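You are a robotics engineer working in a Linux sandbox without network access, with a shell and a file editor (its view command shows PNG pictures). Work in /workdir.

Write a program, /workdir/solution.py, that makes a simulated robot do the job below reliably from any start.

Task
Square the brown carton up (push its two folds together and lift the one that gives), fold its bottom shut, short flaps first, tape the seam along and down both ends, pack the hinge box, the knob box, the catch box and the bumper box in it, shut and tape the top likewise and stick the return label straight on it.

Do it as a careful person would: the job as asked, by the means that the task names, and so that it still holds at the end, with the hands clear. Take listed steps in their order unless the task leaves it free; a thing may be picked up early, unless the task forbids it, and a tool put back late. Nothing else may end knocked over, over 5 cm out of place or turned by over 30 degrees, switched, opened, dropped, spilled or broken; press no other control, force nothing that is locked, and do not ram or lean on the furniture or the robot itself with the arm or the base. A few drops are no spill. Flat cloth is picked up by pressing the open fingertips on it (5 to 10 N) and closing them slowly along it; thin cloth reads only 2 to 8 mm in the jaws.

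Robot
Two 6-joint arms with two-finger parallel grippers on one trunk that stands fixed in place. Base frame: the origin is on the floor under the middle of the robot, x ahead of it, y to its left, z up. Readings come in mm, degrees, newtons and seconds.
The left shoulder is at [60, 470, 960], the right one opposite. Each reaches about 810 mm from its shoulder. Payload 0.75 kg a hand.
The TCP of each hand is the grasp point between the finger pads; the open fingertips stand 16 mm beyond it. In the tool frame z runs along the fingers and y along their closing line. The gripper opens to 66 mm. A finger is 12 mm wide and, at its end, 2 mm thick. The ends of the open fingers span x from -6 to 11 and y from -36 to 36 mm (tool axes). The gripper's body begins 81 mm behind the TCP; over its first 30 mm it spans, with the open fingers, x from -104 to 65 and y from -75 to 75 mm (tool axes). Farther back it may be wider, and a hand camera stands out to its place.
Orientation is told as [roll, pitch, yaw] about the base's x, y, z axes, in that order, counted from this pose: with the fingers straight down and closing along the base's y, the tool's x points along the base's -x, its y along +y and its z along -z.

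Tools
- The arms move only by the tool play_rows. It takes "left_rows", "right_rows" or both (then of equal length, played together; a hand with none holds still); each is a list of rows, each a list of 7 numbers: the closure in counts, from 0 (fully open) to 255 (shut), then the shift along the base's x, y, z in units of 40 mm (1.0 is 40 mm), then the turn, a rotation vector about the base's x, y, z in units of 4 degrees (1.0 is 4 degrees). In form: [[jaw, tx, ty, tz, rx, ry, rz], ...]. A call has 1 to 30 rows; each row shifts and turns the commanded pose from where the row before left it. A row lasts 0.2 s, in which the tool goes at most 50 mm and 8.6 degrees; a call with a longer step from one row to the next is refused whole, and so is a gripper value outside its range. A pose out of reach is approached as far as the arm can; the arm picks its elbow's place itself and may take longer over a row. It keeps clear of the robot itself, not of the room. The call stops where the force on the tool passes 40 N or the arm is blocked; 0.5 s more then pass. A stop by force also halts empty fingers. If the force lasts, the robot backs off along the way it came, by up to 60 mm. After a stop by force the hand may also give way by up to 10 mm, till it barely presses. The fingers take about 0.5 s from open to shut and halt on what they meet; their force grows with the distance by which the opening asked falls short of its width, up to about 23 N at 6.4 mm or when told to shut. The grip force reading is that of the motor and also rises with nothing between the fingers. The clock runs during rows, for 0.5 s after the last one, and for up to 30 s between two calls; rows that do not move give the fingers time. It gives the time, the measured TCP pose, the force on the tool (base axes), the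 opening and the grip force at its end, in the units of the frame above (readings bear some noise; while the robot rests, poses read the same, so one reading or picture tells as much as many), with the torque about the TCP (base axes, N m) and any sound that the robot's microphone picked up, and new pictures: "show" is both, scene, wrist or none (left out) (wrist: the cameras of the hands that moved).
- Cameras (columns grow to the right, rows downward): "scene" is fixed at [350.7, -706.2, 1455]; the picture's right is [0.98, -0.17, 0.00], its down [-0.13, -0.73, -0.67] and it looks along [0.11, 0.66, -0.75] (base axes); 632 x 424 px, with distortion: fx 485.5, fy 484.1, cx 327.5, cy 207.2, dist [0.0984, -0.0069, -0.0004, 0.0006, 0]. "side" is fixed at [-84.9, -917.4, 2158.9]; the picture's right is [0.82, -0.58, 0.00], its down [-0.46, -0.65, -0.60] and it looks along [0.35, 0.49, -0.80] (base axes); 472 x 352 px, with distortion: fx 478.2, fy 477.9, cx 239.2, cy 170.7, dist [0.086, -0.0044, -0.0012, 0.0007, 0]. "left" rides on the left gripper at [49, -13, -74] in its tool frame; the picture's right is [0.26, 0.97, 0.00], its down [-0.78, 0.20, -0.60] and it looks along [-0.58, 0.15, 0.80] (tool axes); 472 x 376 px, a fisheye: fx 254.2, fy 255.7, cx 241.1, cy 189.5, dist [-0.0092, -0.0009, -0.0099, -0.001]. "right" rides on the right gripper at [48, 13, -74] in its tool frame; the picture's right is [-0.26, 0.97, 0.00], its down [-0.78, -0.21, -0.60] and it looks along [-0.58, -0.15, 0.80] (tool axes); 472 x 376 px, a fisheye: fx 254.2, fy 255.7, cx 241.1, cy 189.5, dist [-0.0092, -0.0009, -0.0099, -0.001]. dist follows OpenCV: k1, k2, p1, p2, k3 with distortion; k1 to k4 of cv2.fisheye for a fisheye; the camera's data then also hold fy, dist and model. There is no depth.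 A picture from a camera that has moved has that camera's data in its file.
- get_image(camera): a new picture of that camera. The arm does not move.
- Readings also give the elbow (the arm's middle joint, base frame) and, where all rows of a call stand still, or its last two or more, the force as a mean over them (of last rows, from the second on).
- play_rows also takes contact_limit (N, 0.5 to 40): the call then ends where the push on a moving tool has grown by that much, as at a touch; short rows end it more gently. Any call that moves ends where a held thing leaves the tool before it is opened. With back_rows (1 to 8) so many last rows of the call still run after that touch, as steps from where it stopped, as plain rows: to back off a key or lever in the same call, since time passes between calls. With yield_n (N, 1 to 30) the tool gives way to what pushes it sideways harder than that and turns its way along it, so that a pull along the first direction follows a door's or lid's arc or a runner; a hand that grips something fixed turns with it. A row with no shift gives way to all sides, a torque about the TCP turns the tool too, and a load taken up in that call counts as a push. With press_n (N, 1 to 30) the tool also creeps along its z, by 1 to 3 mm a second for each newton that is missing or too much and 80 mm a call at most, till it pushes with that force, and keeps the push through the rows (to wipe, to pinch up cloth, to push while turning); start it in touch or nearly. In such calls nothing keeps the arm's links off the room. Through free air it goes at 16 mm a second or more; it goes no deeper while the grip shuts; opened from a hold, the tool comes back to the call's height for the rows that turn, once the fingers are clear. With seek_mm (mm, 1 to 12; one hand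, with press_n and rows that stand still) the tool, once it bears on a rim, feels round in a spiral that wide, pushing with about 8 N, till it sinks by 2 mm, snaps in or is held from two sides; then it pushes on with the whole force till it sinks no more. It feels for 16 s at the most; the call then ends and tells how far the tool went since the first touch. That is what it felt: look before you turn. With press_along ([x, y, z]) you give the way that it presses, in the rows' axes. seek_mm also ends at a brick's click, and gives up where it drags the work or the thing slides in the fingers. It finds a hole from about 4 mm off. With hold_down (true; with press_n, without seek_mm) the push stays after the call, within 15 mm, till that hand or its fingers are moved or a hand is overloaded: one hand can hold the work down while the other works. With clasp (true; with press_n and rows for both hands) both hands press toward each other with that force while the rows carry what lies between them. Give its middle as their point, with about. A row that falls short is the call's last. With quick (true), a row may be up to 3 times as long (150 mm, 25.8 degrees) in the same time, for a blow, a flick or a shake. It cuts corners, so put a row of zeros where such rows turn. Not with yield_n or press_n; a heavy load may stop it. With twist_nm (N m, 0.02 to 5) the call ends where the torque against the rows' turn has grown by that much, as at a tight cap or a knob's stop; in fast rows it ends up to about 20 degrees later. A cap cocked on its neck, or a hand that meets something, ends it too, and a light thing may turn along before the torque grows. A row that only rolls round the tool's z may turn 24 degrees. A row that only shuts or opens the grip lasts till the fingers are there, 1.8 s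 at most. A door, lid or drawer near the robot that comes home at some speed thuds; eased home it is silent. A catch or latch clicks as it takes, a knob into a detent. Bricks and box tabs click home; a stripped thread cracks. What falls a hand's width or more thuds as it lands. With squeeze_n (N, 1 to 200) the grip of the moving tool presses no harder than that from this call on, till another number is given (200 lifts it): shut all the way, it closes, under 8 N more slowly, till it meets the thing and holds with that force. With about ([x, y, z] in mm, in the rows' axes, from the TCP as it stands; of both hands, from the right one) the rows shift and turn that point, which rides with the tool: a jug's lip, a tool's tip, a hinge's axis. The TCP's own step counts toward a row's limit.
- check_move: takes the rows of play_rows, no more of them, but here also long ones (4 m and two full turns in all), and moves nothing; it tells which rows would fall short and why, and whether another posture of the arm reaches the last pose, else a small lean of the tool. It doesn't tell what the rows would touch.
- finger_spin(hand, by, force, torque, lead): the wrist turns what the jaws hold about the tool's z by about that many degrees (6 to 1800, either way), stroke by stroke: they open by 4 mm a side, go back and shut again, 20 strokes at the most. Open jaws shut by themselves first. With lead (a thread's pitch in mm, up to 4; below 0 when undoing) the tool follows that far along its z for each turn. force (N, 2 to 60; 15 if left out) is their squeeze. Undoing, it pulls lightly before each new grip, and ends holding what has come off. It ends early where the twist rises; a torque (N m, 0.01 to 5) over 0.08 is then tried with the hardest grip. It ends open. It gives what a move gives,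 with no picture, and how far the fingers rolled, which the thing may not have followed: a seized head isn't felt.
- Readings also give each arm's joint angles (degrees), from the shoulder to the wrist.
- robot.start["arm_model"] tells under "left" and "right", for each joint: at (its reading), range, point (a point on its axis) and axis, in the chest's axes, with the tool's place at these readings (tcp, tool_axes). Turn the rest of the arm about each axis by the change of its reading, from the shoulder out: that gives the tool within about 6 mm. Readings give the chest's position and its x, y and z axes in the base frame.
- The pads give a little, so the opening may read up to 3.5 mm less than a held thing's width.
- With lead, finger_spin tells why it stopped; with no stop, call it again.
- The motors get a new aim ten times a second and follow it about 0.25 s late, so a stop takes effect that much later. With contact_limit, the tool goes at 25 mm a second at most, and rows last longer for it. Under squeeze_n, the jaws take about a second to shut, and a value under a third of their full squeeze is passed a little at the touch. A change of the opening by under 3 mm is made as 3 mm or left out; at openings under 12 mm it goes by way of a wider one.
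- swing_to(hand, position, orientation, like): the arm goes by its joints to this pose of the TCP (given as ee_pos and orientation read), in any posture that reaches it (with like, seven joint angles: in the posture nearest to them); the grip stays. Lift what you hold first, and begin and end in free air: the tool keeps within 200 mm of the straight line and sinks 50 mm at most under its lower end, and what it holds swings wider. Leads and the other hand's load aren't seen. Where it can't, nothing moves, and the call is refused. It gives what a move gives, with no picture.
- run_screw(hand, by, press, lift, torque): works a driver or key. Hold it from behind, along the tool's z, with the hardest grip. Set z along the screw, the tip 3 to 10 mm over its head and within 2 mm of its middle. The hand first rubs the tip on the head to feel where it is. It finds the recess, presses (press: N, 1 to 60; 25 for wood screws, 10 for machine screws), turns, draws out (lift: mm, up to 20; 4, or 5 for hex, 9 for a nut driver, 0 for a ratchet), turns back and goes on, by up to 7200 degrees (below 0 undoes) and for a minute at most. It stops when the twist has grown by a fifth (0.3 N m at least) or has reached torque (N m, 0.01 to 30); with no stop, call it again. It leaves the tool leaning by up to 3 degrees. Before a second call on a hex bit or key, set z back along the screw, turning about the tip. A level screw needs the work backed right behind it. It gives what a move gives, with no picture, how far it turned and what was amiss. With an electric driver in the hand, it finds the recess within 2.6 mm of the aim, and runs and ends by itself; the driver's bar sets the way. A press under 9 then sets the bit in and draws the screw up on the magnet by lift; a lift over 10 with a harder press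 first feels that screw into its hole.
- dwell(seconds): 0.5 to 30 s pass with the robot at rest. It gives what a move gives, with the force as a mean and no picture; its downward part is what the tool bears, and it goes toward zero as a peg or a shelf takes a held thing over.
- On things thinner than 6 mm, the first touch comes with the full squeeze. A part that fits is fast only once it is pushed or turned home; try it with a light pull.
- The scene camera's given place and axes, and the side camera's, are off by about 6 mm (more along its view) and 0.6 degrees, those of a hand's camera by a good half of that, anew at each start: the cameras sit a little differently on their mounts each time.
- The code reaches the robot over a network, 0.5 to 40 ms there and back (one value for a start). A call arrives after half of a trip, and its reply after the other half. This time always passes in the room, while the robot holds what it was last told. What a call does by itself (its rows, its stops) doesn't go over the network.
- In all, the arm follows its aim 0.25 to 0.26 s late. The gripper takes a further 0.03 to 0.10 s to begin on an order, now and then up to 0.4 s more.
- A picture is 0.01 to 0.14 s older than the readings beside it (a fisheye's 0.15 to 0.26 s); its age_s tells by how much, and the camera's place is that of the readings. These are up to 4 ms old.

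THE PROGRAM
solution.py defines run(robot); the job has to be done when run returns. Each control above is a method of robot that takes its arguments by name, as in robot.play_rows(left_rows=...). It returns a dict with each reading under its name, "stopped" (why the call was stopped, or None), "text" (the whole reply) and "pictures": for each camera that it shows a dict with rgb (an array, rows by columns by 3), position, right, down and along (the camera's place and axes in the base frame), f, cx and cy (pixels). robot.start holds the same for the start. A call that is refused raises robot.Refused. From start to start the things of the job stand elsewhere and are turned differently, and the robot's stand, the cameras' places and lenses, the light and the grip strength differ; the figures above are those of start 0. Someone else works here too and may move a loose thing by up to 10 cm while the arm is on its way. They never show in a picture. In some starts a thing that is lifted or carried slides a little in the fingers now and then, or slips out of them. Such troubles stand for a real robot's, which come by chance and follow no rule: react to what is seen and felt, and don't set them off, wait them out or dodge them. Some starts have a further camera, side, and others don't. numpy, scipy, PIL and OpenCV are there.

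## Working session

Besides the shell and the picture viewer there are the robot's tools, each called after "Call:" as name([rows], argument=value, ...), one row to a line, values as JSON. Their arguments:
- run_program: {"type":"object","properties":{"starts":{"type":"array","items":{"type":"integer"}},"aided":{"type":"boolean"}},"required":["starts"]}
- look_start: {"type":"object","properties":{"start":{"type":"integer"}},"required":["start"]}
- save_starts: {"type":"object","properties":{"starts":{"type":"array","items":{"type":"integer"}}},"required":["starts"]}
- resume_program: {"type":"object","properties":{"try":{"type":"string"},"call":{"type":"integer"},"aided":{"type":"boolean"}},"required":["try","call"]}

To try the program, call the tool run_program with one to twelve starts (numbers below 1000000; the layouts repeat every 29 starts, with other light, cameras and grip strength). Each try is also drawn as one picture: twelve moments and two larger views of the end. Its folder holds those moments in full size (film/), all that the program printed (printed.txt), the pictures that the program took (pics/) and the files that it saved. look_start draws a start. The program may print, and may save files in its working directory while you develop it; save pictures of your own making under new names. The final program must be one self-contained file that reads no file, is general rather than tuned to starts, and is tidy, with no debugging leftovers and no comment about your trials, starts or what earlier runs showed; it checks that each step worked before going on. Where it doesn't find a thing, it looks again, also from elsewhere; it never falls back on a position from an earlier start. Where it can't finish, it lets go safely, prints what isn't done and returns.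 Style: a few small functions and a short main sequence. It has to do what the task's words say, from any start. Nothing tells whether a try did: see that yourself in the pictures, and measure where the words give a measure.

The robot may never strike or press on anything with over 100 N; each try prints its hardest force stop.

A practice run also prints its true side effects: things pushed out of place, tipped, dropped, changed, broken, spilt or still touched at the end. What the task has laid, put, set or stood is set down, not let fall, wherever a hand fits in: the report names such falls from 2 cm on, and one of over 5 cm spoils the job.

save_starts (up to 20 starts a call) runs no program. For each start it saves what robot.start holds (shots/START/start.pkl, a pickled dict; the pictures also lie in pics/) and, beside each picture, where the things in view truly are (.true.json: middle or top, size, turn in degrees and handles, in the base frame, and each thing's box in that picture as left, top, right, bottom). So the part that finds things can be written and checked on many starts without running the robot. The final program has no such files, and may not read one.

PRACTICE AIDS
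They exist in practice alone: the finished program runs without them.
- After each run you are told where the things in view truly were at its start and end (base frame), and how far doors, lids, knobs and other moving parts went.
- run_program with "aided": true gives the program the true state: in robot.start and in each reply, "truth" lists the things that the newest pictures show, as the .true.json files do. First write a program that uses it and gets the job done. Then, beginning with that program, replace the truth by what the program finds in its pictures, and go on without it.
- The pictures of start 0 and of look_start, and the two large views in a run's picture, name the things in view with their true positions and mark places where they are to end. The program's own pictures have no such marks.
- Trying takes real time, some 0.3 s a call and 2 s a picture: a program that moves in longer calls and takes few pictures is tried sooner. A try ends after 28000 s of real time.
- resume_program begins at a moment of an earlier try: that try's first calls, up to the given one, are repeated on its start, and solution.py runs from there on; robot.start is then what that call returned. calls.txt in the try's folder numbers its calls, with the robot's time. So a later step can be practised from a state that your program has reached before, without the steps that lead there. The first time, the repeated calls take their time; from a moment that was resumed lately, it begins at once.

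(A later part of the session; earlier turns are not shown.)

View /workdir/runs/119_start138/film.png

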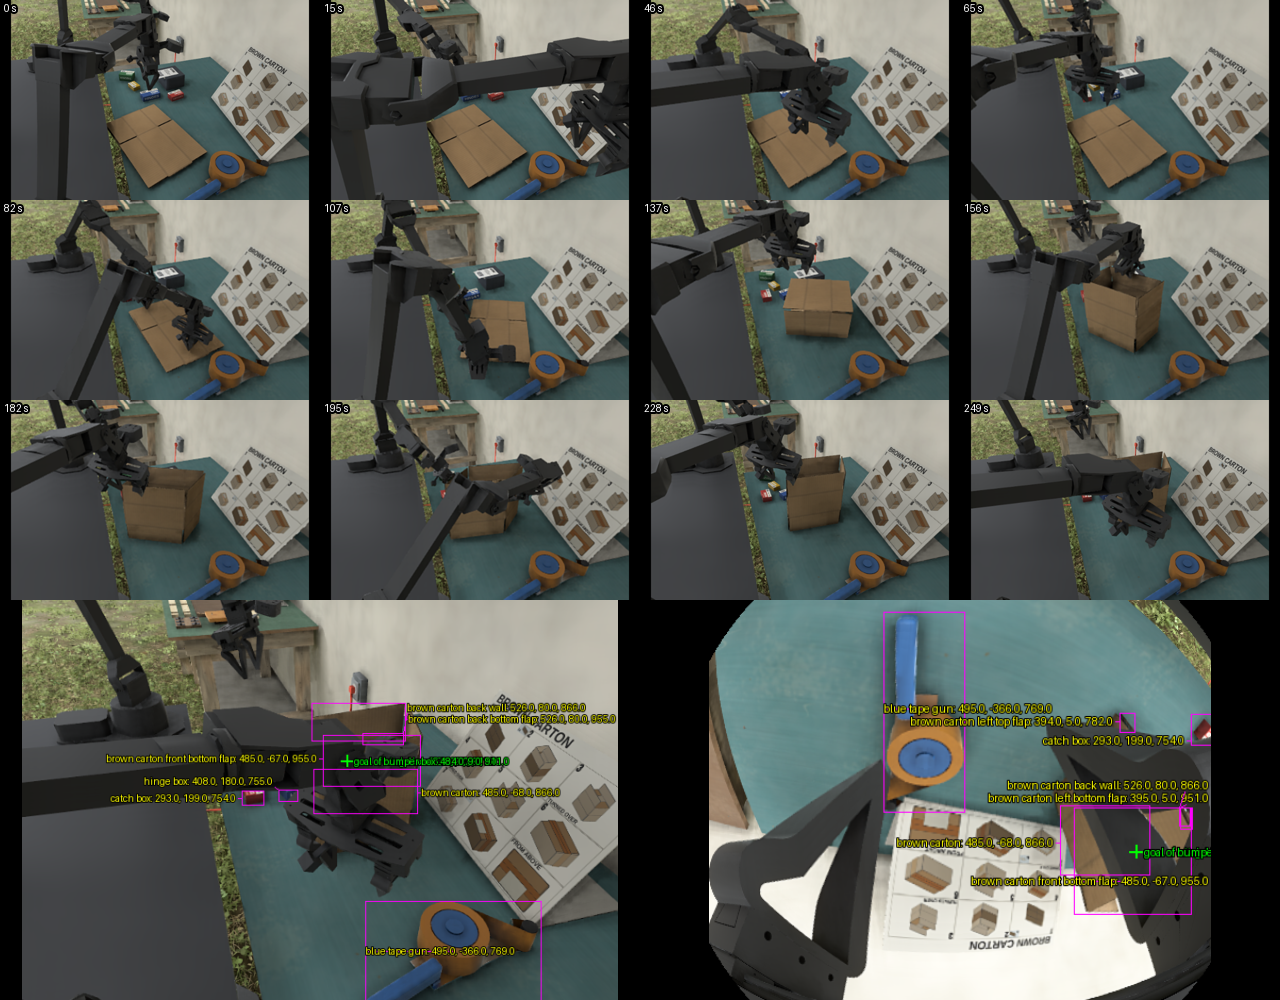

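View /workdir/runs/119_start140/film.png

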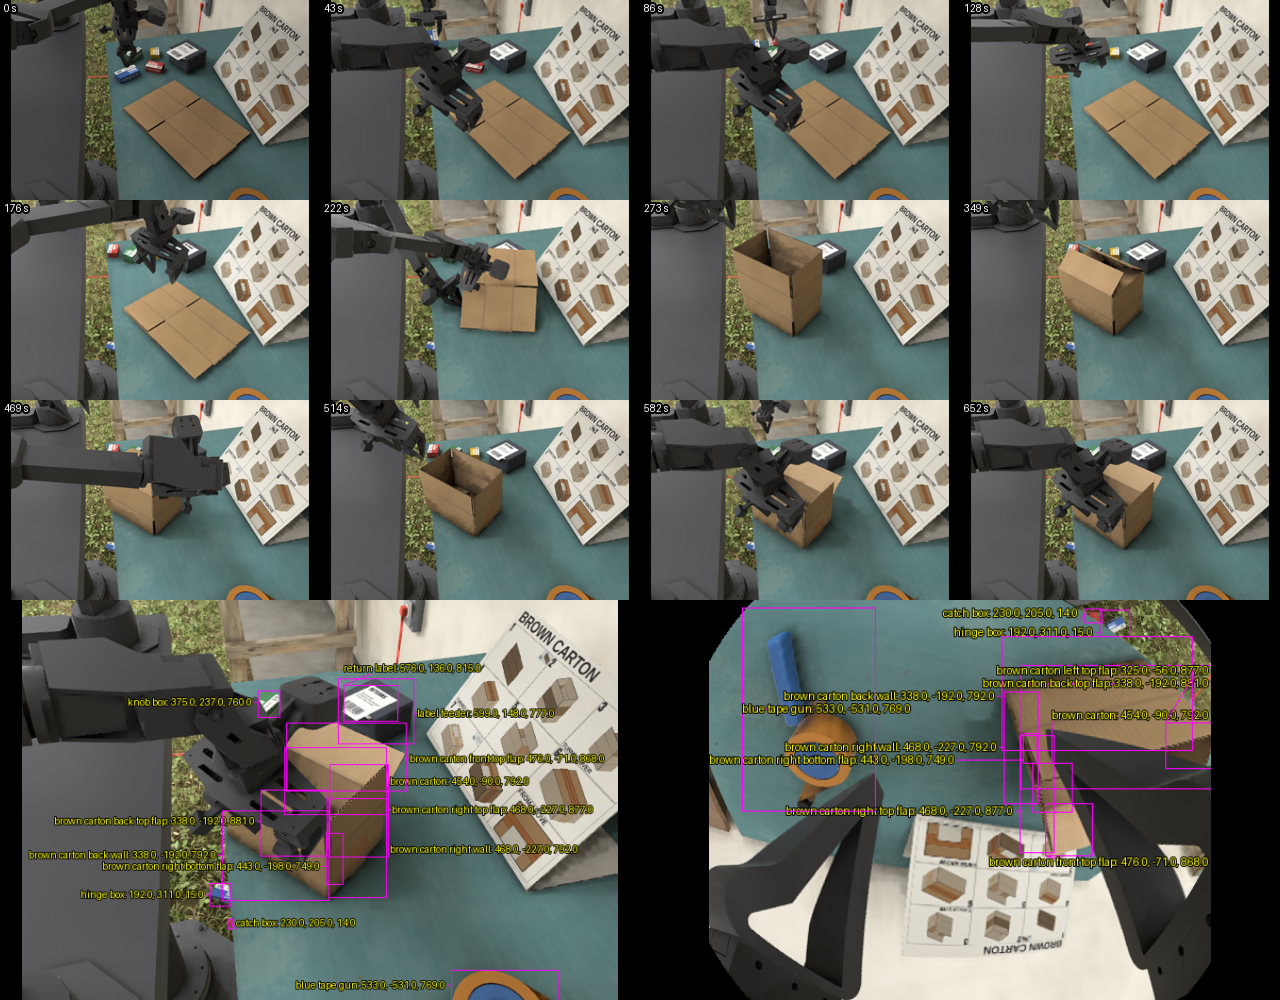

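```bash
cd /workdir; ls; wc -l s/*.py; ls -d runs/119* try*119* 2>/dev/null | head; cat mk.sh; cat e/full.py
```

```text
P
P1
P2
P3
P4
__pycache__
base.py
bx.py
d
dn.py
e
exp
fl.py
geo.py
guns.json
last.sh
last_old.sh
lg.sh
mk.sh
mont.py
pics
pk.py
pk2.py
runs
s
s_110
s_111
s_113
s_114
s_117
s_118
s_119
shots
solution.py
src
start0
sub.py
t_a.py
t_a2.py
t_bal.py
t_cal.py
t_cal2.py
t_cal3.py
t_cl.py
t_cl2.py
t_cl3.py
t_col.py
t_col2.py
t_f.py
t_f2.py
t_fit.py
t_fl.py
t_g1.py
t_g2.py
t_g3.py
t_g4.py
t_g5.py
t_gun.py
t_id.py
t_id2.py
t_js.py
t_k.py
t_kin.py
t_kp.py
t_kp2.py
t_lag.py
t_lay.py
t_lay2.py
t_lb.py
t_leg.py
t_lw.py
t_mt.py
t_p1.py
t_p2.py
t_p3.py
t_p4.py
t_p5.py
t_p6.py
t_pack.py
t_pack2.py
t_pg.py
t_pl.py
t_r1.py
t_r2.py
t_r3.py
t_r4.py
t_r5.py
t_rw.py
t_s1.py
t_s2.py
t_s3.py
t_s4.py
t_shape.py
t_sp.py
t_sp2.py
t_st.py
t_tape.py
t_tape2.py
t_truth.py
t_v1.py
t_view.py
t_x.py
tidy.py
tidy_out.py
tl.py
tp.sh
tq.py
v
vis.py
  188 s/1geo.py
  244 s/2see.py
  138 s/3rig.py
  105 s/4job.py
  156 s/5boxes.py
  105 s/6carton.py
  228 s/7flaps.py
  134 s/8pack.py
  234 s/8tape.py
   63 s/8xlabel.py
   89 s/9run.py
 1684 total
runs/119_start118
runs/119_start123
runs/119_start124
runs/119_start125
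runs/119_start133
runs/119_start134
runs/119_start135
runs/119_start136
runs/119_start137
runs/119_start138
#!/bin/bash
# mk.sh e/X.py [try call]   (try: 068 or 068_start6)
cd /workdir; cat s/[0-9]*.py d/dev.py d/hooks.py "$1" > solution.py
if [ -n "$2" ]; then echo "RESUME = '$(base64 -w0 $(ls runs/$2*/ck_$3.bin | head -1))'" >> solution.py; fi
python3 -m py_compile solution.py
def run(robot):
    job, steps = begin(robot), list(STEPS)[FIRST:]
    try:
        while steps:
            say('==', list(STEPS).index(steps[0]), steps[0]); mark(job, 'step')
            STEPS[steps[0]](job)
            del steps[0]
        job.park(*job.hands); mark(job, 'done')
        print("The carton is packed, taped and labelled.")
    except Failed as trouble:
        withdraw(job)
        print(f"Gave up because {trouble}. Not done: {', '.join(steps)}.")
FIRST = 0; GUN[0] = 1; cv2.setNumThreads(1)
```

```bash
cd /workdir; cat s/4job.py s/5boxes.py
```

```text
# ---------------------------------------------------------------- finding the things

# Pairs of looks at the table, for the left and the right hand: target x and y, distance, azimuth, tilt and roll.
SURVEY = [((600, 170, 340, -25, 12, 0), (450, 0, 380, 65, 32, -20)), ((430, 200, 360, -5, 15, -30), (440, -170, 360, 40, 8, 35)),
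          ((430, -20, 370, -85, 22, -35), (470, -330, 380, -20, 20, -35)), ((440, -160, 380, -45, 32, 20), (520, -520, 400, -5, 0, 0))]
SHIFTS = np.array([(0, 0, 0), (-40, 60, 0), (-100, -40, 0)])  # for looking again from elsewhere
HOME = {"left": (vec(340, 300, 1020), tool(-35, 15)), "right": (vec(340, -380, 1020), tool(35, 15))}


class Job(Rig):
    """The robot, and what is known of the things on the table."""

    def __init__(self, robot):
        super().__init__(robot)
        self.boxes, self.attempt = {}, 0
        self.carton = self.gun = self.feeder = self.table = self.spot = self.gun_rest = self.held = None

    def things(self, *but):
        return [F for F in (*self.boxes.values(), self.carton, self.gun, self.feeder) if F not in but]

    def inside(self, points):
        """How far the points keep from the table's edge."""
        return min(cv2.pointPolygonTest(self.table, tuple(p[:2]), True) for p in points)

    def park(self, *hands):
        away = {h: (*HOME[h.name], OPEN) for h in hands if np.linalg.norm(h.aim[0] - HOME[h.name][0]) > 5}
        if away:
            self.fly(away)

    def look_round(self, shift):
        views = []
        for pair in SURVEY:
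            self.fly({h: (*above(*gaze(vec(x, y, TABLE) + shift, *rest), 195), OPEN) for h, (x, y, *rest) in zip(self.hands, pair)})
            views += self.look("left", "right")
        return views + self.look(*self.fixed)


def sure(fit, share=0.7, least=15):
    return fit.share > share and fit.agreed > least


def find_flat(views, near=None):
    guess, span = ((450, -250, -85), 300) if near is None else (near.pose, 130)
    fit = find(flat_carton, ["card"], guess, views, span, range(-45, 46, 10), reaches=(40, 30, 22, 14, 8, 5, 5))
    if sure(fit, 0.75, 80):
        fit.learn()
        return Frame(*fit.values, (372, 254, 13))


def find_box(name, views, near=None):
    """A box as it lies: on its bottom or, after a fall, on a side or an end."""
    length, width, height = BOXES[name]
    guess, span = ((450, 60, 0), 340) if near is None else (near.pose, 130)
    best = None
    for size in ((length, width, height), (length, height, width), (width, height, length)):
        fit = find(box_shape(*size), BOX_PAINTS[name], guess, views, span, range(0, 180, 20), tries=9)
        if best is None or fit.score > best[0].score:
            best = fit, size
        if sure(fit, 0.85):
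            break
    if sure(best[0]):
        if len(views) > 2:
            best[0].learn()
        return Frame(*best[0].values, best[1])


def find_gun(views, near=None):
    guess, span, turns = ((480, -480, 0), 300, 180) if near is None else (near.pose, 130, 72)
    fits = {side: find(lying_gun(side), ["blue"], guess, views, span, range(-turns, turns, 12), hiding=("dark", "white")[:1 + (side < 0)])
            for side in (1, -1)}
    side = max(fits, key=lambda side: fits[side].score)
    if sure(fits[side]):
        F = Frame(*fits[side].values, (307, 125, 58))
        F.side = side
        return F


def find_feeder(views, near=None, span=130):
    """The feeder with the end of the label that stands out from it, found by that label."""
    guess, span = ((600, 170, -90), 260) if near is None else (near.moved(0, -15).pose, span)
    fit = find(label_shape(75), ["white"], guess, views, span, range(-45, 46, 15), hiding=())
    if sure(fit, 0.3, 20):
        return Frame(*fit.values).moved(0, 15, (120, 144, 77))


def find_table(views):
    """The outline of the table's top."""
    grid = np.dstack([*np.mgrid[150:800:5, -900:600:5], np.full((130, 300), TABLE)])
    seen = sum(sample(view.shows(["table"]), view.pixels(grid)) > 0 for view in views)
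    return cv2.convexHull(np.float32(grid[cv2.morphologyEx(np.uint8(seen > 1), cv2.MORPH_OPEN, np.ones((7, 7))) > 0][:, :2]))


def survey(job):
    """Looks the table over with both hands, which also calibrates them, till everything is found."""
    for shift in SHIFTS:
        views = job.look_round(shift) + [View(*taken) for taken in job.first if not shift.any()]
        job.carton = find_flat(views)
        job.boxes = {name: find_box(name, views) for name in BOXES}
        job.carton, job.gun, job.feeder = find_flat(views, job.carton), find_gun(views), find_feeder(views)
        if None not in job.things():
            job.table, job.gun_rest = find_table(views), job.gun
            return
    raise Failed("not all things were found on the table")


# ---------------------------------------------------------------- carrying boxes

def grasp(box, flip, tilt, lean=0.0, ahead=0.0, floor=0.0):
    """The hand astride a box, which it takes across its width near the top, with the fingers tilted along its length."""
    way, height = heading(box.yaw + flip), max(box.size[2] - 17, 7 + 0.3 * abs(lean))
    return at_tip(box.at(0, 0, floor + height) + (ahead + 14 * sin(tilt)) * way, turn(way, lean) @ tool(box.yaw + flip, tilt))


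def raised(pose, by):
    return (pose[0] + by * UP, *pose[1:])


def drawn_back(pose, by):
    return (pose[0] - by * pose[1][:, 2], *pose[1:])


def merit(hand, pose, things):
    """How easy a pose is for the arm, and how clear of the table and the things."""
    points = cloud(*pose)
    return 2 * min(slack(hand.name, *pose), 10) + min(clearance(points, things), points[:len(BODY), 2].min() - TABLE, 12)


def free_places(job, name):
    """The best free places for a box on the left part of the table, with their worth."""
    box = job.boxes[name]
    others = [F.moved(0, 0, F.size + (0, 30, 0)) for F in job.things(box)]

    def worth(F):
        points = F.moved(0, 0, F.size + (0, 10, 0)).footprint()
        least = points[:, 1].min()
        wish = 2 * min(least - 130, 0) + 0.03 * min(least, 230) - 0.01 * F.c[0] + 3 * abs(F.u[1])
        return 2 * min(clearance(points, others), 8) + 2 * min(job.inside(points[[0, 4, -5, -1]]) - 8, 0) + wish
    places = [Frame(x, y, yaw, box.size) for x in range(290, 590, 15) for y in range(160, 360, 10) for yaw in (-90, -45, 0)]
    return sorted(((worth(F), F) for F in places), key=lambda place: -place[0])[:40]


def plan_carry(job, name, places):
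    """The merit of the left hand's best way to carry a box to one of the places, that place, and the grasps at both ends."""
    hand, box, things = job.left, job.boxes[name], job.things(job.boxes[name])
    holds = [(flip, tilt, lean) for flip in (0, 180) for tilt in (0, 12, 24, 36) for lean in (0, -8, 8)]
    holds = sorted(((merit(hand, grasp(box, *h), things) - 0.1 * h[1] - 0.4 * abs(h[2]), h) for h in holds), key=lambda h: -h[0])[:5]
    plans = [(first + worth + merit(hand, grasp(F, flip, *h[1:]), things), F, grasp(box, *h), grasp(F, flip, *h[1:]))
             for first, h in holds for worth, F in places for flip in (0, 180)]
    return max(plans, key=lambda plan: plan[0])


def hover(job, hand, pose, floor):
    """Brings the hand to where its camera sees what it would grasp at this pose, and gives that picture."""
    job.fly({hand: (*within_reach(hand.name, *above(*drawn_back(pose, 135), 75)), OPEN)}, floor)
    return job.look(hand.name)


def search(job, finder):
    """Looks for a thing that isn't where it was."""
    for shift in SHIFTS:
        found = finder(job.look_round(shift))
        if found:
            job.park(*job.hands)
            return found
    raise Failed("a thing is no longer to be found")


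def holding(hand, width):
    return width - 7 < hand.width < width + 4


def lies_there(view, name, box):
    """Whether the picture shows the box's paints where its top should be."""
    top = box.moved(0, 0, 0.7 * box.size).footprint() + box.size[2] * UP
    seen = sample(view.shows(BOX_PAINTS[name]), view.pixels(top[None]))
    say('   there', name, (seen > 0).sum(), (seen < 0).sum())
    return seen.sum() > 0


def pick_box(job, hand, name, pose_for, floor):
    """Looks at a box from above its grasp, and takes it. False if it lies elsewhere or wasn't caught."""
    before = job.boxes[name]
    box = find_box(name, hover(job, hand, pose_for(before), floor), before)
    job.boxes[name] = box or search(job, lambda views: find_box(name, views))
    if not box or np.linalg.norm(box.c - before.c) > 25 or abs(wrap(box.yaw - before.yaw, 0, 180)) > 15 or any(box.size != before.size):
        return False
    pose = pose_for(Frame(*box.pose[:2], wrap(box.yaw, before.yaw, 180), box.size))
    if clearance(cloud(*pose), job.things(box)) < min(clearance(cloud(*pose_for(before)), job.things(box)), 0) - 3:
        return False
    job.settle({hand: within_reach(hand.name, *raised(pose, 45))})
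    if not lies_there(*job.look(hand.name), name, box):
        return False
    job.move({hand: pose}, speed=70)
    if hand.pose[0][2] < pose[0][2] + 8:
        job.grip(hand, SHUT)
    if not holding(hand, box.size[1]):
        job.grip(hand, OPEN)
    job.move({hand: within_reach(hand.name, *raised(pose, 65))}, speed=100)
    return holding(hand, box.size[1])


def carry(job, name, places):
    """The left hand takes a box to one of the places, which a function gives."""
    hand = job.left
    job.park(job.right)
    for _ in range(8):
        before = job.boxes[name]
        _, place, taken, put = plan_carry(job, name, places())
        follow = lambda F: (F.at(*before.of(taken[0])), turn(UP, F.yaw - before.yaw) @ taken[1])
        if slack("left", *taken) < 6 or clearance(cloud(*taken), job.things(before)) < -2:
            draw_nearer(job, name)
        elif pick_box(job, hand, name, follow, 90 + job.carton.size[2]):
            job.fly({hand: within_reach(hand.name, *raised(put, 55))}, 105)
            if holding(hand, before.size[1]):
                job.move({hand: raised(put, -1)}, speed=70)
                job.grip(hand, OPEN)
                job.move({hand: within_reach(hand.name, *raised(put, 50))})
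                job.boxes[name] = place
                return
    raise Failed(f"the {name} box could not be moved")


def pressing(hand, track):
    """The hand's easiest way along a track for its shut fingertips."""
    ways = [[at_tip(p, tool(bearing(p - SHOULDER[hand.name]), tilt), SHUT) for p in track] for tilt in (0, 12, 24, 36, 44)]
    return max(ways, key=lambda way: min(ease(hand.name, way), 12))


def drag(job, tracks):
    """Presses one hand or both on a thing, and slides it over the table along their tracks."""
    ways = {h: pressing(h, track) for h, track in tracks.items()}
    job.park(*set(job.hands) - set(ways))
    job.fly({h: raised(way[0], 35) for h, way in ways.items()}, 110)
    job.move({h: raised(way[0], 1) for h, way in ways.items()}, speed=80)
    job.move(ways, speed=60, rest=2, press_n=6, press_along=[0, 0, -1])
    job.settle({h: raised(way[-1], 45) for h, way in ways.items()})


def draw_nearer(job, name):
    """Slides a box along a free way towards the left arm. It is pressed behind its middle, lest it tip."""
    box = job.boxes[name]
    after = lambda by: Frame(*(box.pose + by), box.size)
    room = lambda by: min(clearance(after(k * by).footprint(), job.things(box)) for k in (0.3, 0.6, 1, 1.2))
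    by = max((90 * heading(a) for a in range(60, 220, 10)), key=lambda by: min(room(by), 15) + min(job.inside([box.c + by]), 70)
             - 0.2 * np.linalg.norm(box.c + by - SHOULDER["left"]))
    track = box.at(0, 0, box.size[2]) + np.outer((-0.13, 0.87), by)
    drag(job, {max(job.hands, key=lambda h: ease(h.name, pressing(h, track))): track})
    job.park(*job.hands)
    job.fly({job.left: gaze(box.c + by, 380, bearing(box.c + by - SHOULDER["left"]), 30)})
    job.boxes[name] = find_box(name, job.look("left"), after(by)) or search(job, lambda views: find_box(name, views))


def make_room(job):
    """Moves the boxes that lie where the carton is handled to the left, the easiest first."""
    for _ in BOXES:
        names = [name for name, box in job.boxes.items() if box.footprint()[:, 1].min() < 120]
        if names:
            name = max(names, key=lambda n: plan_carry(job, n, free_places(job, n))[0] + 0.02 * job.boxes[n].c[1])
            carry(job, name, lambda: free_places(job, name))
```

```bash
cd /workdir; cat s/3rig.py s/6carton.py s/7flaps.py
```

```text
# ---------------------------------------------------------------- moving and looking

class Hand:
    """One arm: its pose as read, the reading aimed at, and the command that should bring that reading about."""

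    def __init__(self, name, calibration):
        self.name, self.calibration, self.jaw = name, calibration, OPEN

    def corrected(self, p, R, sign=1):
        return nudged(self.name, p, R, sign * self.calibration.of(self.name)[6:])

    @property
    def pose(self):
        return self.corrected(*self.reading)

    @property
    def aim(self):
        return self.corrected(*self.target)

    def tip(self, aside=0.0):
        p, R = self.pose
        return p + TIP * R[:, 2] + np.sign(R[2, 1]) * aside * R[:, 1]

    def read(self, reply, anew):
        R = Rotation.from_euler("xyz", reply[self.name + "_orientation"], degrees=True).as_matrix() @ tool(0, 0)
        self.reading, self.width = (vec(*reply[self.name + "_ee_pos"]), R), reply[self.name + "_gripper_width"]
        self.force = vec(*reply[self.name + "_contact_force"])
        if anew:
            self.target, self.drift = self.reading, np.zeros(3)
            self.command = self.lead(*self.aim, self.jaw)

    def trim(self, off):
        """What the hand is off its aim in free air goes into the next command."""
        self.command = (self.command[0] + off, *self.command[1:])

    def lead(self, p, R, jaw):
        """Makes the pose the hand's aim, and gives the command that allows for the joints' errors, sag and friction."""
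        before, self.target, self.jaw = joints(self.name, *self.target), self.corrected(p, R, -1), jaw
        q = joints(self.name, *self.target)
        self.drift = np.clip(self.drift + (q - before)[:3] / 0.15, -1, 1)
        load = 6.6 * sin(q[1] + 11.3) + 4.0 * sin(q[1] + q[2])
        extra = vec(0.1, 0.28 + 0.06 * load, 0.42) * self.drift - vec(0, 0.25 + 0.11 * load, 0.45)
        return (*nudged(self.name, *self.target, np.r_[extra, 0, 0, 0]), jaw)


def split(poses, goals, length, angle):
    """Steps from the poses to the goals, as many for every hand, within a length, an angle and what shoulder and elbow do with ease."""
    n = 1
    for h in goals:
        (p, R), (p1, R1) = poses[h][:2], goals[h][:2]
        a, b = joints(h.name, p, R), joints(h.name, p1, R1)
        n = int(np.ceil(max(n, np.linalg.norm(p1 - p) / length, np.linalg.norm(rotvec(R1 @ R.T)) / angle,
                            abs(b[1] - a[1]) / np.interp(b[1], (25, 55), (7, 4)), abs(b[2] - a[2]) / 9)))
    between = lambda a, b, k: (a[0] + k * (b[0] - a[0]), spun(k * rotvec(b[1] @ a[1].T)) @ a[1], b[2])
    return [{h: between(poses[h], goals[h], k / n) for h in goals} for k in range(1, n + 1)]


def flight(hand, goal, floor):
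    """Way points that rise, cross joint by joint with all of the hand above the floor height, and come down on the goal."""
    lifted = lambda pose: within_reach(hand.name, *above(*pose[:2], floor))
    a, b = (joints(hand.name, *lifted(pose)) for pose in (hand.aim, goal))
    way = [lifted(posed(hand.name, a + (b - a) * k)) for k in np.linspace(0, 1, 7)]
    return way[:1] + [(*pose, *goal[2:]) for pose in way[1:]] + [goal]


class Rig:
    """The two arms and the cameras."""

    def __init__(self, robot):
        self.robot, self.calibration = robot, Calibration()
        self.left, self.right = self.hands = Hand("left", self.calibration), Hand("right", self.calibration)
        self.note(robot.start, True)
        self.first = [(h.name, robot.start["pictures"][h.name], self.calibration, h.reading) for h in self.hands]
        self.fixed = [camera for camera in CAMERAS[2:] if camera in robot.start["pictures"]]

    def note(self, reply, anew=False):
        self.reply = reply
        for hand in self.hands:
            hand.read(reply, anew)

    def look(self, *cameras):
        readings = {hand.name: hand.reading for hand in self.hands}
        return [View(name, self.robot.get_image(camera=name)["pictures"][name], self.calibration, readings.get(name)) for name in cameras]

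    def move(self, paths, speed=150.0, spin=35.0, rest=0, **options):
        """The hands go through their way points (TCP, axes[, jaw]) together. Gives the sounds heard meanwhile."""
        paths = {h: [path] if isinstance(path, tuple) else path for h, path in paths.items()}
        steps, heard = [{h: h.command for h in paths}], ""
        for i in range(max(map(len, paths.values()))):
            goals = {h: (*path[min(i, len(path) - 1)], h.jaw)[:3] for h, path in paths.items()}
            for step in split({h: h.aim for h in paths}, goals, 0.2 * speed, 0.2 * spin):
                steps += split(steps[-1], {h: h.lead(*step[h]) for h in paths}, 49.0, 8.4)
        steps += steps[-1:] * rest
        for first in range(0, len(steps) - 1, 30):
            part, rows = steps[first:first + 31], {}
            for h in paths:
                poses, h.command = [step[h] for step in part], part[-1][h]
                rows[h.name + "_rows"] = [[int(b[2]), *((b[0] - a[0]) / 40).tolist(), *(rotvec(b[1] @ a[1].T) / 4).tolist()]
                                          for a, b in zip(poses, poses[1:])]
            try:
                reply = self.robot.play_rows(**rows, **options)
            except self.robot.Refused as refusal:
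                reply = {**self.reply, "stopped": str(refusal)}
            short = re.findall(r"short by ([\d.]+) mm and ([\d.]+) degrees", reply["text"])
            off = max(np.linalg.norm(reply[h.name + "_ee_pos"] - h.command[0]) for h in paths)
            stop = reply["stopped"] or ("out of reach" if any(float(mm) > 12 or float(deg) > 6 or off > 45 for mm, deg in short) else None)
            self.note(reply, bool(stop))
            if stop:
                raise Failed(f"a move was stopped: {stop}")
            heard += reply.get("heard") or ""
        return heard

    def settle(self, paths, speed=150.0, spin=35.0):
        """A move that comes to rest in free air."""
        self.move(paths, speed, spin, rest=2)
        for hand in paths:
            hand.trim(hand.reading[0] - hand.target[0])

    def fly(self, goals, floor=195):
        self.settle({h: flight(h, goal, floor) for h, goal in goals.items()}, 220, 42)

    def shift(self, hand, by, **options):
        p, R = hand.aim
        self.move({hand: (p + by, R)}, **options)

    def grip(self, hand, jaw, rest=2, **options):
        self.move({hand: (*hand.aim, jaw)}, rest=rest, **options)

    def wait(self, seconds):
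        self.note(self.robot.dwell(seconds=seconds))


def gaze(target, distance, azimuth, tilt, roll=0.0):
    """The hand's pose that has a target well in view of its camera, beside the fingers."""
    R = tool(azimuth, tilt, roll)
    return target - R @ vec(48 - distance * sin(15), 0, distance * cos(15) - 74), R


# ---------------------------------------------------------------- squaring the carton

def wedging(F, lean, w=-137, z=0):
    """The shut left fingers at the flat carton's near edge, where the lower layer stands out a little."""
    return at_tip(F.at(-60, w, z), tool(F.yaw + 90, 43, 90) @ turn((0, 1, 0), -lean), SHUT)


def lifting(F, twist, tilt, roll):
    """The right hand's lower finger beside the right fold, against it, on the arc that this fold makes, and away again."""
    arc = [(33 + 142 * cos(a), 2 + 142 * sin(a)) for a in (0, 12, 25, 40, 55, 70, 85, 100, 115, 128, 138)]
    return [at_tip(F.at(s, -62, z), tool(F.yaw + 180 - twist, tilt, roll), OPEN, aside=-33) for s, z in [(201, 0), *arc, (15, 168), (115, 180)]]


def plan_square(job, F):
    """The merit of squaring the carton at this place, and the best lean of the left hand and way of the right."""
    things = job.things(job.carton)
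    left = max((merit(job.left, wedging(F, lean, -125, 0), things) - 0.1 * abs(lean - 15), lean) for lean in (10, 20, 30))
    ways = [(lifting(F, twist, tilt, roll), 0.1 * abs(twist - 20) + 0.2 * abs(tilt - 40)) for twist in (20, 40, 0) for tilt in (40, 32) for roll in (90, -90)]
    right = max(((min(merit(job.right, way[0], things), 12 + 2 * ease("right", way[:12:5])) - cost, way) for way, cost in ways), key=lambda w: w[0])
    room = gap(F.moved(-25, 5, F.size + (50, 10, 0)), things)
    firm = job.inside([F.at(-60, -137, 0), F.at(201, -62, 0)])
    behind = max(632, job.table[..., 0].min() + 385) - F.footprint()[:, 0].max()
    return min(left[0], right[0], 15 + room, 10 + firm, 25 + behind), left[1], right[1]


def turning(A, B):
    return [[A.towards(B, k).at(s, w, 10) for k in np.linspace(0, 1, 4)] for s, w in ((-155, -45), (140, 0))]


def plan_slide(job, goal):
    """The merit of the best place to which the right hand slides the flat carton before both turn it to the goal, and that place."""
    F, things = job.carton, job.things(job.carton)

    def worth(via):
        room = min(gap(a.towards(b, k), things) for a, b in ((F, via), (via, goal)) for k in (0.3, 0.5, 0.7, 0.9))
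        return min(room, 15) + 3 * min(ease("left", pressing(job.left, turning(via, goal)[0][:1])), 4) - 5 * (via is not F)
    vias = [Frame(*goal.at(s, w, 0)[:2], F.yaw, F.size) for s in (-50, -25, 0, 25) for w in (-50, -25, 0)]
    return max(((worth(via), via) for via in [F] + vias), key=lambda plan: plan[0])


def see_flat(job, near):
    job.fly({job.right: (*gaze(near.c, 360, bearing(near.c - SHOULDER["right"]), 10), OPEN)})
    job.carton = find_flat(job.look("right", *job.fixed), near) or search(job, find_flat)


def bring_round(job):
    """Slides and turns the flat carton to where both hands can work on it."""
    places = [Frame(x, y, yaw, job.carton.size) for x in range(430, 500, 15) for y in range(-300, -50, 25) for yaw in (-102, -110, -118)]
    best, goal = max(((min(plan_square(job, F)[0], 25) - 0.01 * np.linalg.norm(F.pose - (450, -170, -105)), F) for F in places), key=lambda p: p[0])
    for tries in range(7):
        F = job.carton
        if plan_square(job, F)[0] > best - 6 - 2 * tries:
            return
        via = plan_slide(job, goal)[1]
        if np.linalg.norm(via.c - F.c) > 15:
            drag(job, {job.right: [F.at(0, 0, 11), via.at(0, 0, 11)]})
        else:
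            via = goal
            drag(job, dict(zip(job.hands, turning(F, goal))))
            job.park(job.left)
        see_flat(job, via)
    raise Failed("the flat carton could not be brought within reach")


def touch(job, poses):
    """How much higher than reckoned each hand meets the table at its pose."""
    job.settle({h: raised(pose, 7) for h, pose in poses.items()}, 80)
    job.move({h: h.aim for h in poses}, rest=9, press_n=3, press_along=[0, 0, -1])
    heights = {h: h.pose[0][2] - pose[0][2] for h, pose in poses.items()}
    job.settle({h: raised(pose, heights[h] + 12) for h, pose in poses.items()}, 80)
    return heights


def square(job):
    """The left hand holds the lower layer down, while the right pushes the other fold towards it and lifts that till the creases have set."""
    left, right = job.hands
    _, lean, way = plan_square(job, job.carton)
    job.fly({left: raised(wedging(job.carton, lean), 130), right: raised(way[0], 130)}, 110)
    before, F = job.carton, find_flat(job.look("left", "right"), job.carton)
    if not F or np.linalg.norm(F.pose - before.pose) > 15:
        raise Failed("the flat carton has moved")
    job.carton, (_, lean, way) = F, plan_square(job, F)
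    heights = touch(job, {left: wedging(F, lean), right: way[0]})
    way, edge = [raised(pose, heights[right]) for pose in way], lambda w, z: wedging(F, lean, w, heights[left] + z)
    job.move({left: edge(-137, 6), right: raised(way[0], 7)}, speed=40, rest=1)
    tell(job, 'lev', F)
    job.move({left: edge(-114, 6)}, speed=40, rest=1)
    tell(job, 'in', F, 'l')
    job.move({left: pushing("left", edge(-114, 3.5), 2 * F.v - 10 * UP)}, speed=20, rest=2)
    tell(job, 'pressed %.1f' % (left.tip()[2] - TABLE - heights[left]), F, 'l')
    if not 1.2 < left.tip()[2] - TABLE - heights[left] < 6.5:
        raise Failed("the left fingers missed the carton's lower layer")
    job.move({right: [raised(way[1], 3), *way[2:4]]}, speed=45, rest=1)
    tell(job, '25', F)
    job.carton = F.moved(-75, 10, (227, 254, 157))
    job.move({right: way[4:11]}, speed=100)
    with suppress(Failed):  # the carton may go no farther
        job.move({right: way[11]}, speed=30)
    job.wait(12)
    tell(job, '135', F)
    job.move({right: way[12:]})
    job.move({left: [edge(-118, 12), edge(-150, 30), edge(-160, 120)]})
    tell(job, 'off', F)


# ---------------------------------------------------------------- standing the carton up

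# How far the upper flaps (near, far, left, right) are folded in.
UNFOLDED, WIDE_OPEN, AJAR, SHUT_TOP = (0, 0, 0, 0), (0, -46, 0, 0), (53, 53, 90, 90), (90, 90, 90, 90)


def find_lying(views, near, end):
    """The squared carton on its front wall, with its far end this far from the middle of its walls."""
    fit = find(lambda x, y, yaw, angle: lying_carton(x, y, yaw, angle, end), CARD, (*near.pose, 90), views, 130, range(-40, 41, 10), (8,))
    if sure(fit, 0.75, 40) and abs(fit.values[3] - 90) < 15:
        return Frame(*fit.values[:3], (227, 254, 157))


def find_upright(views, near, top, *states):
    """The standing carton, whose upper flaps are about as in one of the states."""
    fit = max((find(upright_carton, CARD, (*near.pose, 0, top, *state), views, 130, range(-40, 41, 10), (4, 1, 10, 10, 10, 10), tries=1)
               for state in states), key=lambda fit: fit.score)
    if sure(fit, 0.7, 40):
        F = Frame(*fit.values[:2], fit.values[2] + fit.values[3] / 2, (227, 157, top))
        F.flaps = fit.values[5:]
        return F


def watching(job, hand, height):
    """From where the left hand sees the carton's left end, and the right hand its near side."""
    return (*gaze(job.carton.at(0, 0, height - 60), 370, *((-50, 35) if hand is job.left else (45, 28))), OPEN)


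def view_carton(job, height):
    job.fly({h: watching(job, h, height) for h in job.hands}, height + 40)
    return job.look("left", "right", *job.fixed)


def see_lying(job, end):
    found = find_lying(view_carton(job, 157), job.carton, end)
    job.carton = found or job.carton
    return found


def see_upright(job, top, *states):
    for _ in range(2):
        found = find_upright(view_carton(job, top + 76), job.carton, top, *states)
        if found:
            job.carton = found
            return found
        job.carton = job.carton.towards(job.spot, 1)
    raise Failed("the carton is not seen standing")


def work_spot(job):
    """Where both hands reach all of the standing carton."""
    def worth(F):
        room, firm = gap(F, job.things(job.carton)), job.inside([F.at(-113, -78, 0)])
        return min(room, 20) + min(firm + 54, 0) - 0.2 * np.linalg.norm(F.pose - (380, -85, -50))
    return max((Frame(x, y, -50, (227, 157, 0)) for x in range(380, 411, 5) for y in range(-110, -60, 5)), key=worth)


def swinging(A, B, twist, dip, length):
    """The right hand takes the lying carton by its upper near flap, lets it hang, and stands it at B; it then is that long under the fingers."""
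    def at(share, w, z, down, jaw=SHUT):
        F = A.towards(B, share)
        return F.at(5, w, z), turn(F.u, -down) @ tool(F.yaw + 90 + twist, 90, -90), jaw
    hang, before = np.hypot(length, 150), at(0, -112, 160, dip, OPEN)
    return [drawn_back(before, 55), before, at(0, -110, 180, dip), at(0, -98, 210, dip + 5), at(0, -75, min(250, hang + 10), dip + 18),
            at(0.15, -45, hang + 14, 60), at(0.55, -20, hang + 24, 68), at(1, -8, hang + 24, 76), at(1, -8, hang - 2, 76),
            at(1, 28, (hang + length) / 2 + 2, 76), at(1, 66, length - 2, 76)]


def plan_stand(A, B, length):
    ways = [(swinging(A, B, twist, dip, length), 0.2 * abs(dip - 25) + 0.1 * abs(twist - 10)) for twist in range(-20, 31, 10) for dip in (20, 30, 40)]
    return max(ways, key=lambda way: min(ease("right", way[0]), 15) - way[1])[0]


def stand_up(job, end):
    """Stands the lying carton on its far end, which is this far from the middle of its walls."""
    hand, length = job.right, 111 + end
    way = plan_stand(job.carton, job.spot, length)
    job.park(job.left)
    job.fly({hand: way[0]}, 175)
    job.move({hand: way[1]}, speed=80)
    job.move({hand: way[2]}, speed=40, rest=2)
    tell(job, 'pinched', job.carton, 'r')
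    if hand.width < 1:
        raise Failed("the fingers missed the carton's flap")
    job.move({hand: way[3:8]}, speed=110)
    job.move({hand: way[8:]}, speed=70)
    job.grip(hand, jaw_for(33))
    job.settle({hand: drawn_back(hand.aim, 55)})
    job.carton = job.spot


def clasping(job, w, *points):
    """Both hands' way points on the end walls: each is the carton's place, a height, a gap to the walls and a force.
    The fingers are rolled, as only their flanks have a hold on card."""
    def on_wall(side, end, F, z, out, force):
        pose = within_reach(side, *at_tip(F.at(end * (113 + out), w, z), tool(F.yaw + 90 + 75 * end, 41, 35 * end)))
        return pushing(side, (*pose, SHUT), -end * force * F.u)
    return {h: [on_wall(h.name, end, *point) for point in points] for h, end in zip(job.hands, (-1, 1))}


def carry_carton(job, w, *points):
    """Clasps the carton between the shut fingertips, takes it through some places and heights, and lets it go."""
    (F, z), (G, z1) = points[0], points[-1]
    job.fly({h: way[0] for h, way in clasping(job, w, (F, z + 70, 45, 0)).items()}, z + 70)
    job.settle(clasping(job, w, (F, z, 22, 0)), 100)
    job.move(clasping(job, w, (F, z, 0, 0), (F, z, 0, 7)), speed=50, rest=1)
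    tell(job, 'clasped', F)
    for point in points[1:]:
        job.move(clasping(job, w, (*point, 0, 7)), speed=60, spin=20, rest=3)
        tell(job, 'carried', F)
        if np.linalg.norm(job.left.tip() - job.right.tip()) < 215:
            raise Failed("the carton has slipped from between the hands")
    job.settle(clasping(job, w, (G, z1, 5, 0), (G, z1 + 6, 25, 0), (G, z1 + 85, 45, 0)), 80)


def lay_down(job):
    """Lifted by the near upper corners of its end walls, the carton swings over, and comes down on its far wall."""
    F = job.carton
    carry_carton(job, -45, (F, 130), (F, 195), (F, 123))
    job.carton = F.moved(0, -50, (227, 254, 157))
    if not see_lying(job, 54):
        raise Failed("the carton is not seen lying")


def line_up(job, top, *states):
    """Looks at the standing carton, and brings it to the work spot if it is not there. It is lifted if it stands on its flaps."""
    for tries in range(4):
        F, z = see_upright(job, top, *states), top - 15
        span = (-150, 350) if min(F.flaps) > 35 else (-75, 75)  # the tape gun's hand goes far beyond the shut carton
        if max(np.linalg.norm(F.at(s, 0, 0) - job.spot.at(s, 0, 0)) for s in span) < 16 + 2 * tries and abs(F.yaw - job.spot.yaw) < 6:
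            return F
        lift = 12 * (top > RIM)
        carry_carton(job, 0, (F, z), *[(F.towards(job.spot, k), z + lift) for k in (0, 0.5, 1)], (job.spot, z))
        job.carton = job.spot
    raise Failed("the carton could not be brought to its place")


# ---------------------------------------------------------------- folding the flaps

FOLD = (0, 60, 1), (10, 60, 4), (25, 60, 6), (45, 58, 6.5), (65, 54, 7), (80, 48, 8), (91, 48, 8)


def fold_short_flaps(job, top):
    """Each hand pushes a short flap over, and then squeezes it against its wall between the fingers till the crease has set."""
    F, ends = job.carton, dict(zip(job.hands, (-1, 1)))
    axes = {h: max((tool(F.yaw + 90 + 90 * end, 20, roll) for roll in (90, -90)), key=lambda R: -abs(joints(h.name, F.at(110 * end, 0, top), R)[5]))
            for h, end in ends.items()}

    def at(h, inwards, up, width=66):
        return at_tip(F.at(ends[h] * (109 - inwards), 0, top - 4 + up), axes[h], jaw_for(width), aside=width / 2)
    both = lambda *points: {h: [at(h, *p) for p in points] for h in ends}
    job.fly({h: at(h, -35, 55) for h in ends}, top + 95)
    job.move(both((-3, 55), (16, 52), (37, 41), (48, 20), (49, 3), (45, -15), (40, -35, 62)), speed=70)
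    tell(job, 'over', F)
    for point in ((35, -45, 50), (28, -48, 37), (21, -48, 24))[:2 if top == RIM else 3]:
        with suppress(Failed):  # the robot may take the yielding flap for a thing that has left its fingers
            job.move(both(point), speed=40, rest=2, squeeze_n=6)
    job.wait(15 if top == RIM else 10)
    tell(job, 'held', F)
    job.settle(both((38, -35), (42, -15), (42, 5), (22, 38), (-35, 60)), 100)
    job.move({h: h.aim for h in ends}, rest=1, squeeze_n=200)


def on_flap(F, hand, *points):
    """Way points for the shut fingertips on the outside of the far (left hand) or near (right hand) long flap.
    Each is an angle by which the flap is bent in, a distance from its crease and a force."""
    side, R = (1, tool(F.yaw - 45, 45)) if hand.name == "left" else (-1, tool(F.yaw + 90, 38))

    def at(angle, radius, force=0.0):
        along, into = cos(angle) * UP - side * sin(angle) * F.v, -sin(angle) * UP - side * cos(angle) * F.v
        return pushing(hand.name, at_tip(F.at(0, side * 76.5, F.size[2]) + radius * along - 4 * into, R, SHUT), force * into)
    return [at(*point) for point in points]


def folding(angle):
    """The points that take a long flap from this angle down."""
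    return [(angle - 22, 60), (angle / 2 - 10 if angle < 0 else angle - 10, 58), *[point for point in FOLD if point[0] > angle - 5]]


def fold_stiff_flap(job, hand, angle):
    """Pushes harder and harder till a long flap gives, while the other hand holds the carton down."""
    F = job.carton
    job.move({hand: on_flap(F, hand, (-60, 25), (min(angle, 0) - 22, 60), (-5, 60), (10, 60, 4))}, speed=70)
    for extra in (0, 2, 4, 6):
        job.move({hand: on_flap(F, hand, (30, 58, 6 + extra))}, speed=50, rest=1)
        say('   stiff', hand.name[0], extra, fm(F.of(hand.tip())), fm(F.of(F.c + hand.force)), state())
        if abs(F.of(hand.tip())[1]) < 57:
            break
    job.move({hand: on_flap(F, hand, *[(a, radius, force + 0.7 * extra) for a, radius, force in FOLD[3:]])}, speed=60)


def fold_long_flaps(job, top):
    """Each hand pushes a long flap over, and holds it down till the crease has set. While one begins, the other backs its wall up;
    but the empty carton would tip, so there both begin together."""
    F, (left, right) = job.carton, job.hands
    angles = {h: min(a, 0) if a < 35 else AJAR[0] for h, a in zip((right, left), F.flaps)}
    first, second = (right, left) if angles[right] > 0 else (left, right)
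    job.fly({h: on_flap(F, h, (a - 22, 66 - 0.42 * min(a, 0)))[0] for h, a in angles.items()}, top + 95)
    if angles[first] > 0:
        job.move({first: on_flap(F, first, *folding(angles[first]))}, speed=60)
        fold_stiff_flap(job, second, angles[second])
    elif top == RIM:
        way = folding(angles[first])
        job.move({second: on_flap(F, second, (-22, 40), (-22, 10), (0, -8))}, speed=70)
        job.move({first: on_flap(F, first, *way), second: on_flap(F, second, *[(0, -8, 0.6 * sum(force) * cos(a)) for a, _, *force in way])}, speed=60)
        fold_stiff_flap(job, second, angles[second])
    else:
        job.move({h: on_flap(F, h, *folding(a)) for h, a in angles.items()}, speed=60)
    job.wait(7 if min(angles.values()) > -20 else 18)
    tell(job, 'held', F)
    job.settle({h: on_flap(F, h, (80, 50, 5), (60, 56), (40, 66), (25, 95)) for h in angles}, 100)


def shut(job, top):
    """Folds the flaps that are seen to stand, short ones first."""
    fars = (0, WIDE_OPEN[1]) if top == RIM else (0,)
    states = [(0, far, left, right) for far in fars for left in (0, 90) for right in (0, 90)] + [AJAR, SHUT_TOP, (0, 53, 90, 90), (53, 0, 90, 90)]
    for _ in range(6):
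        flaps = line_up(job, top, *states).flaps
        if min(flaps[2:]) < 55:
            fold_short_flaps(job, top)
        elif min(flaps[:2]) < 35:
            fold_long_flaps(job, top)
        else:
            return
    raise Failed("the flaps do not stay folded")
```

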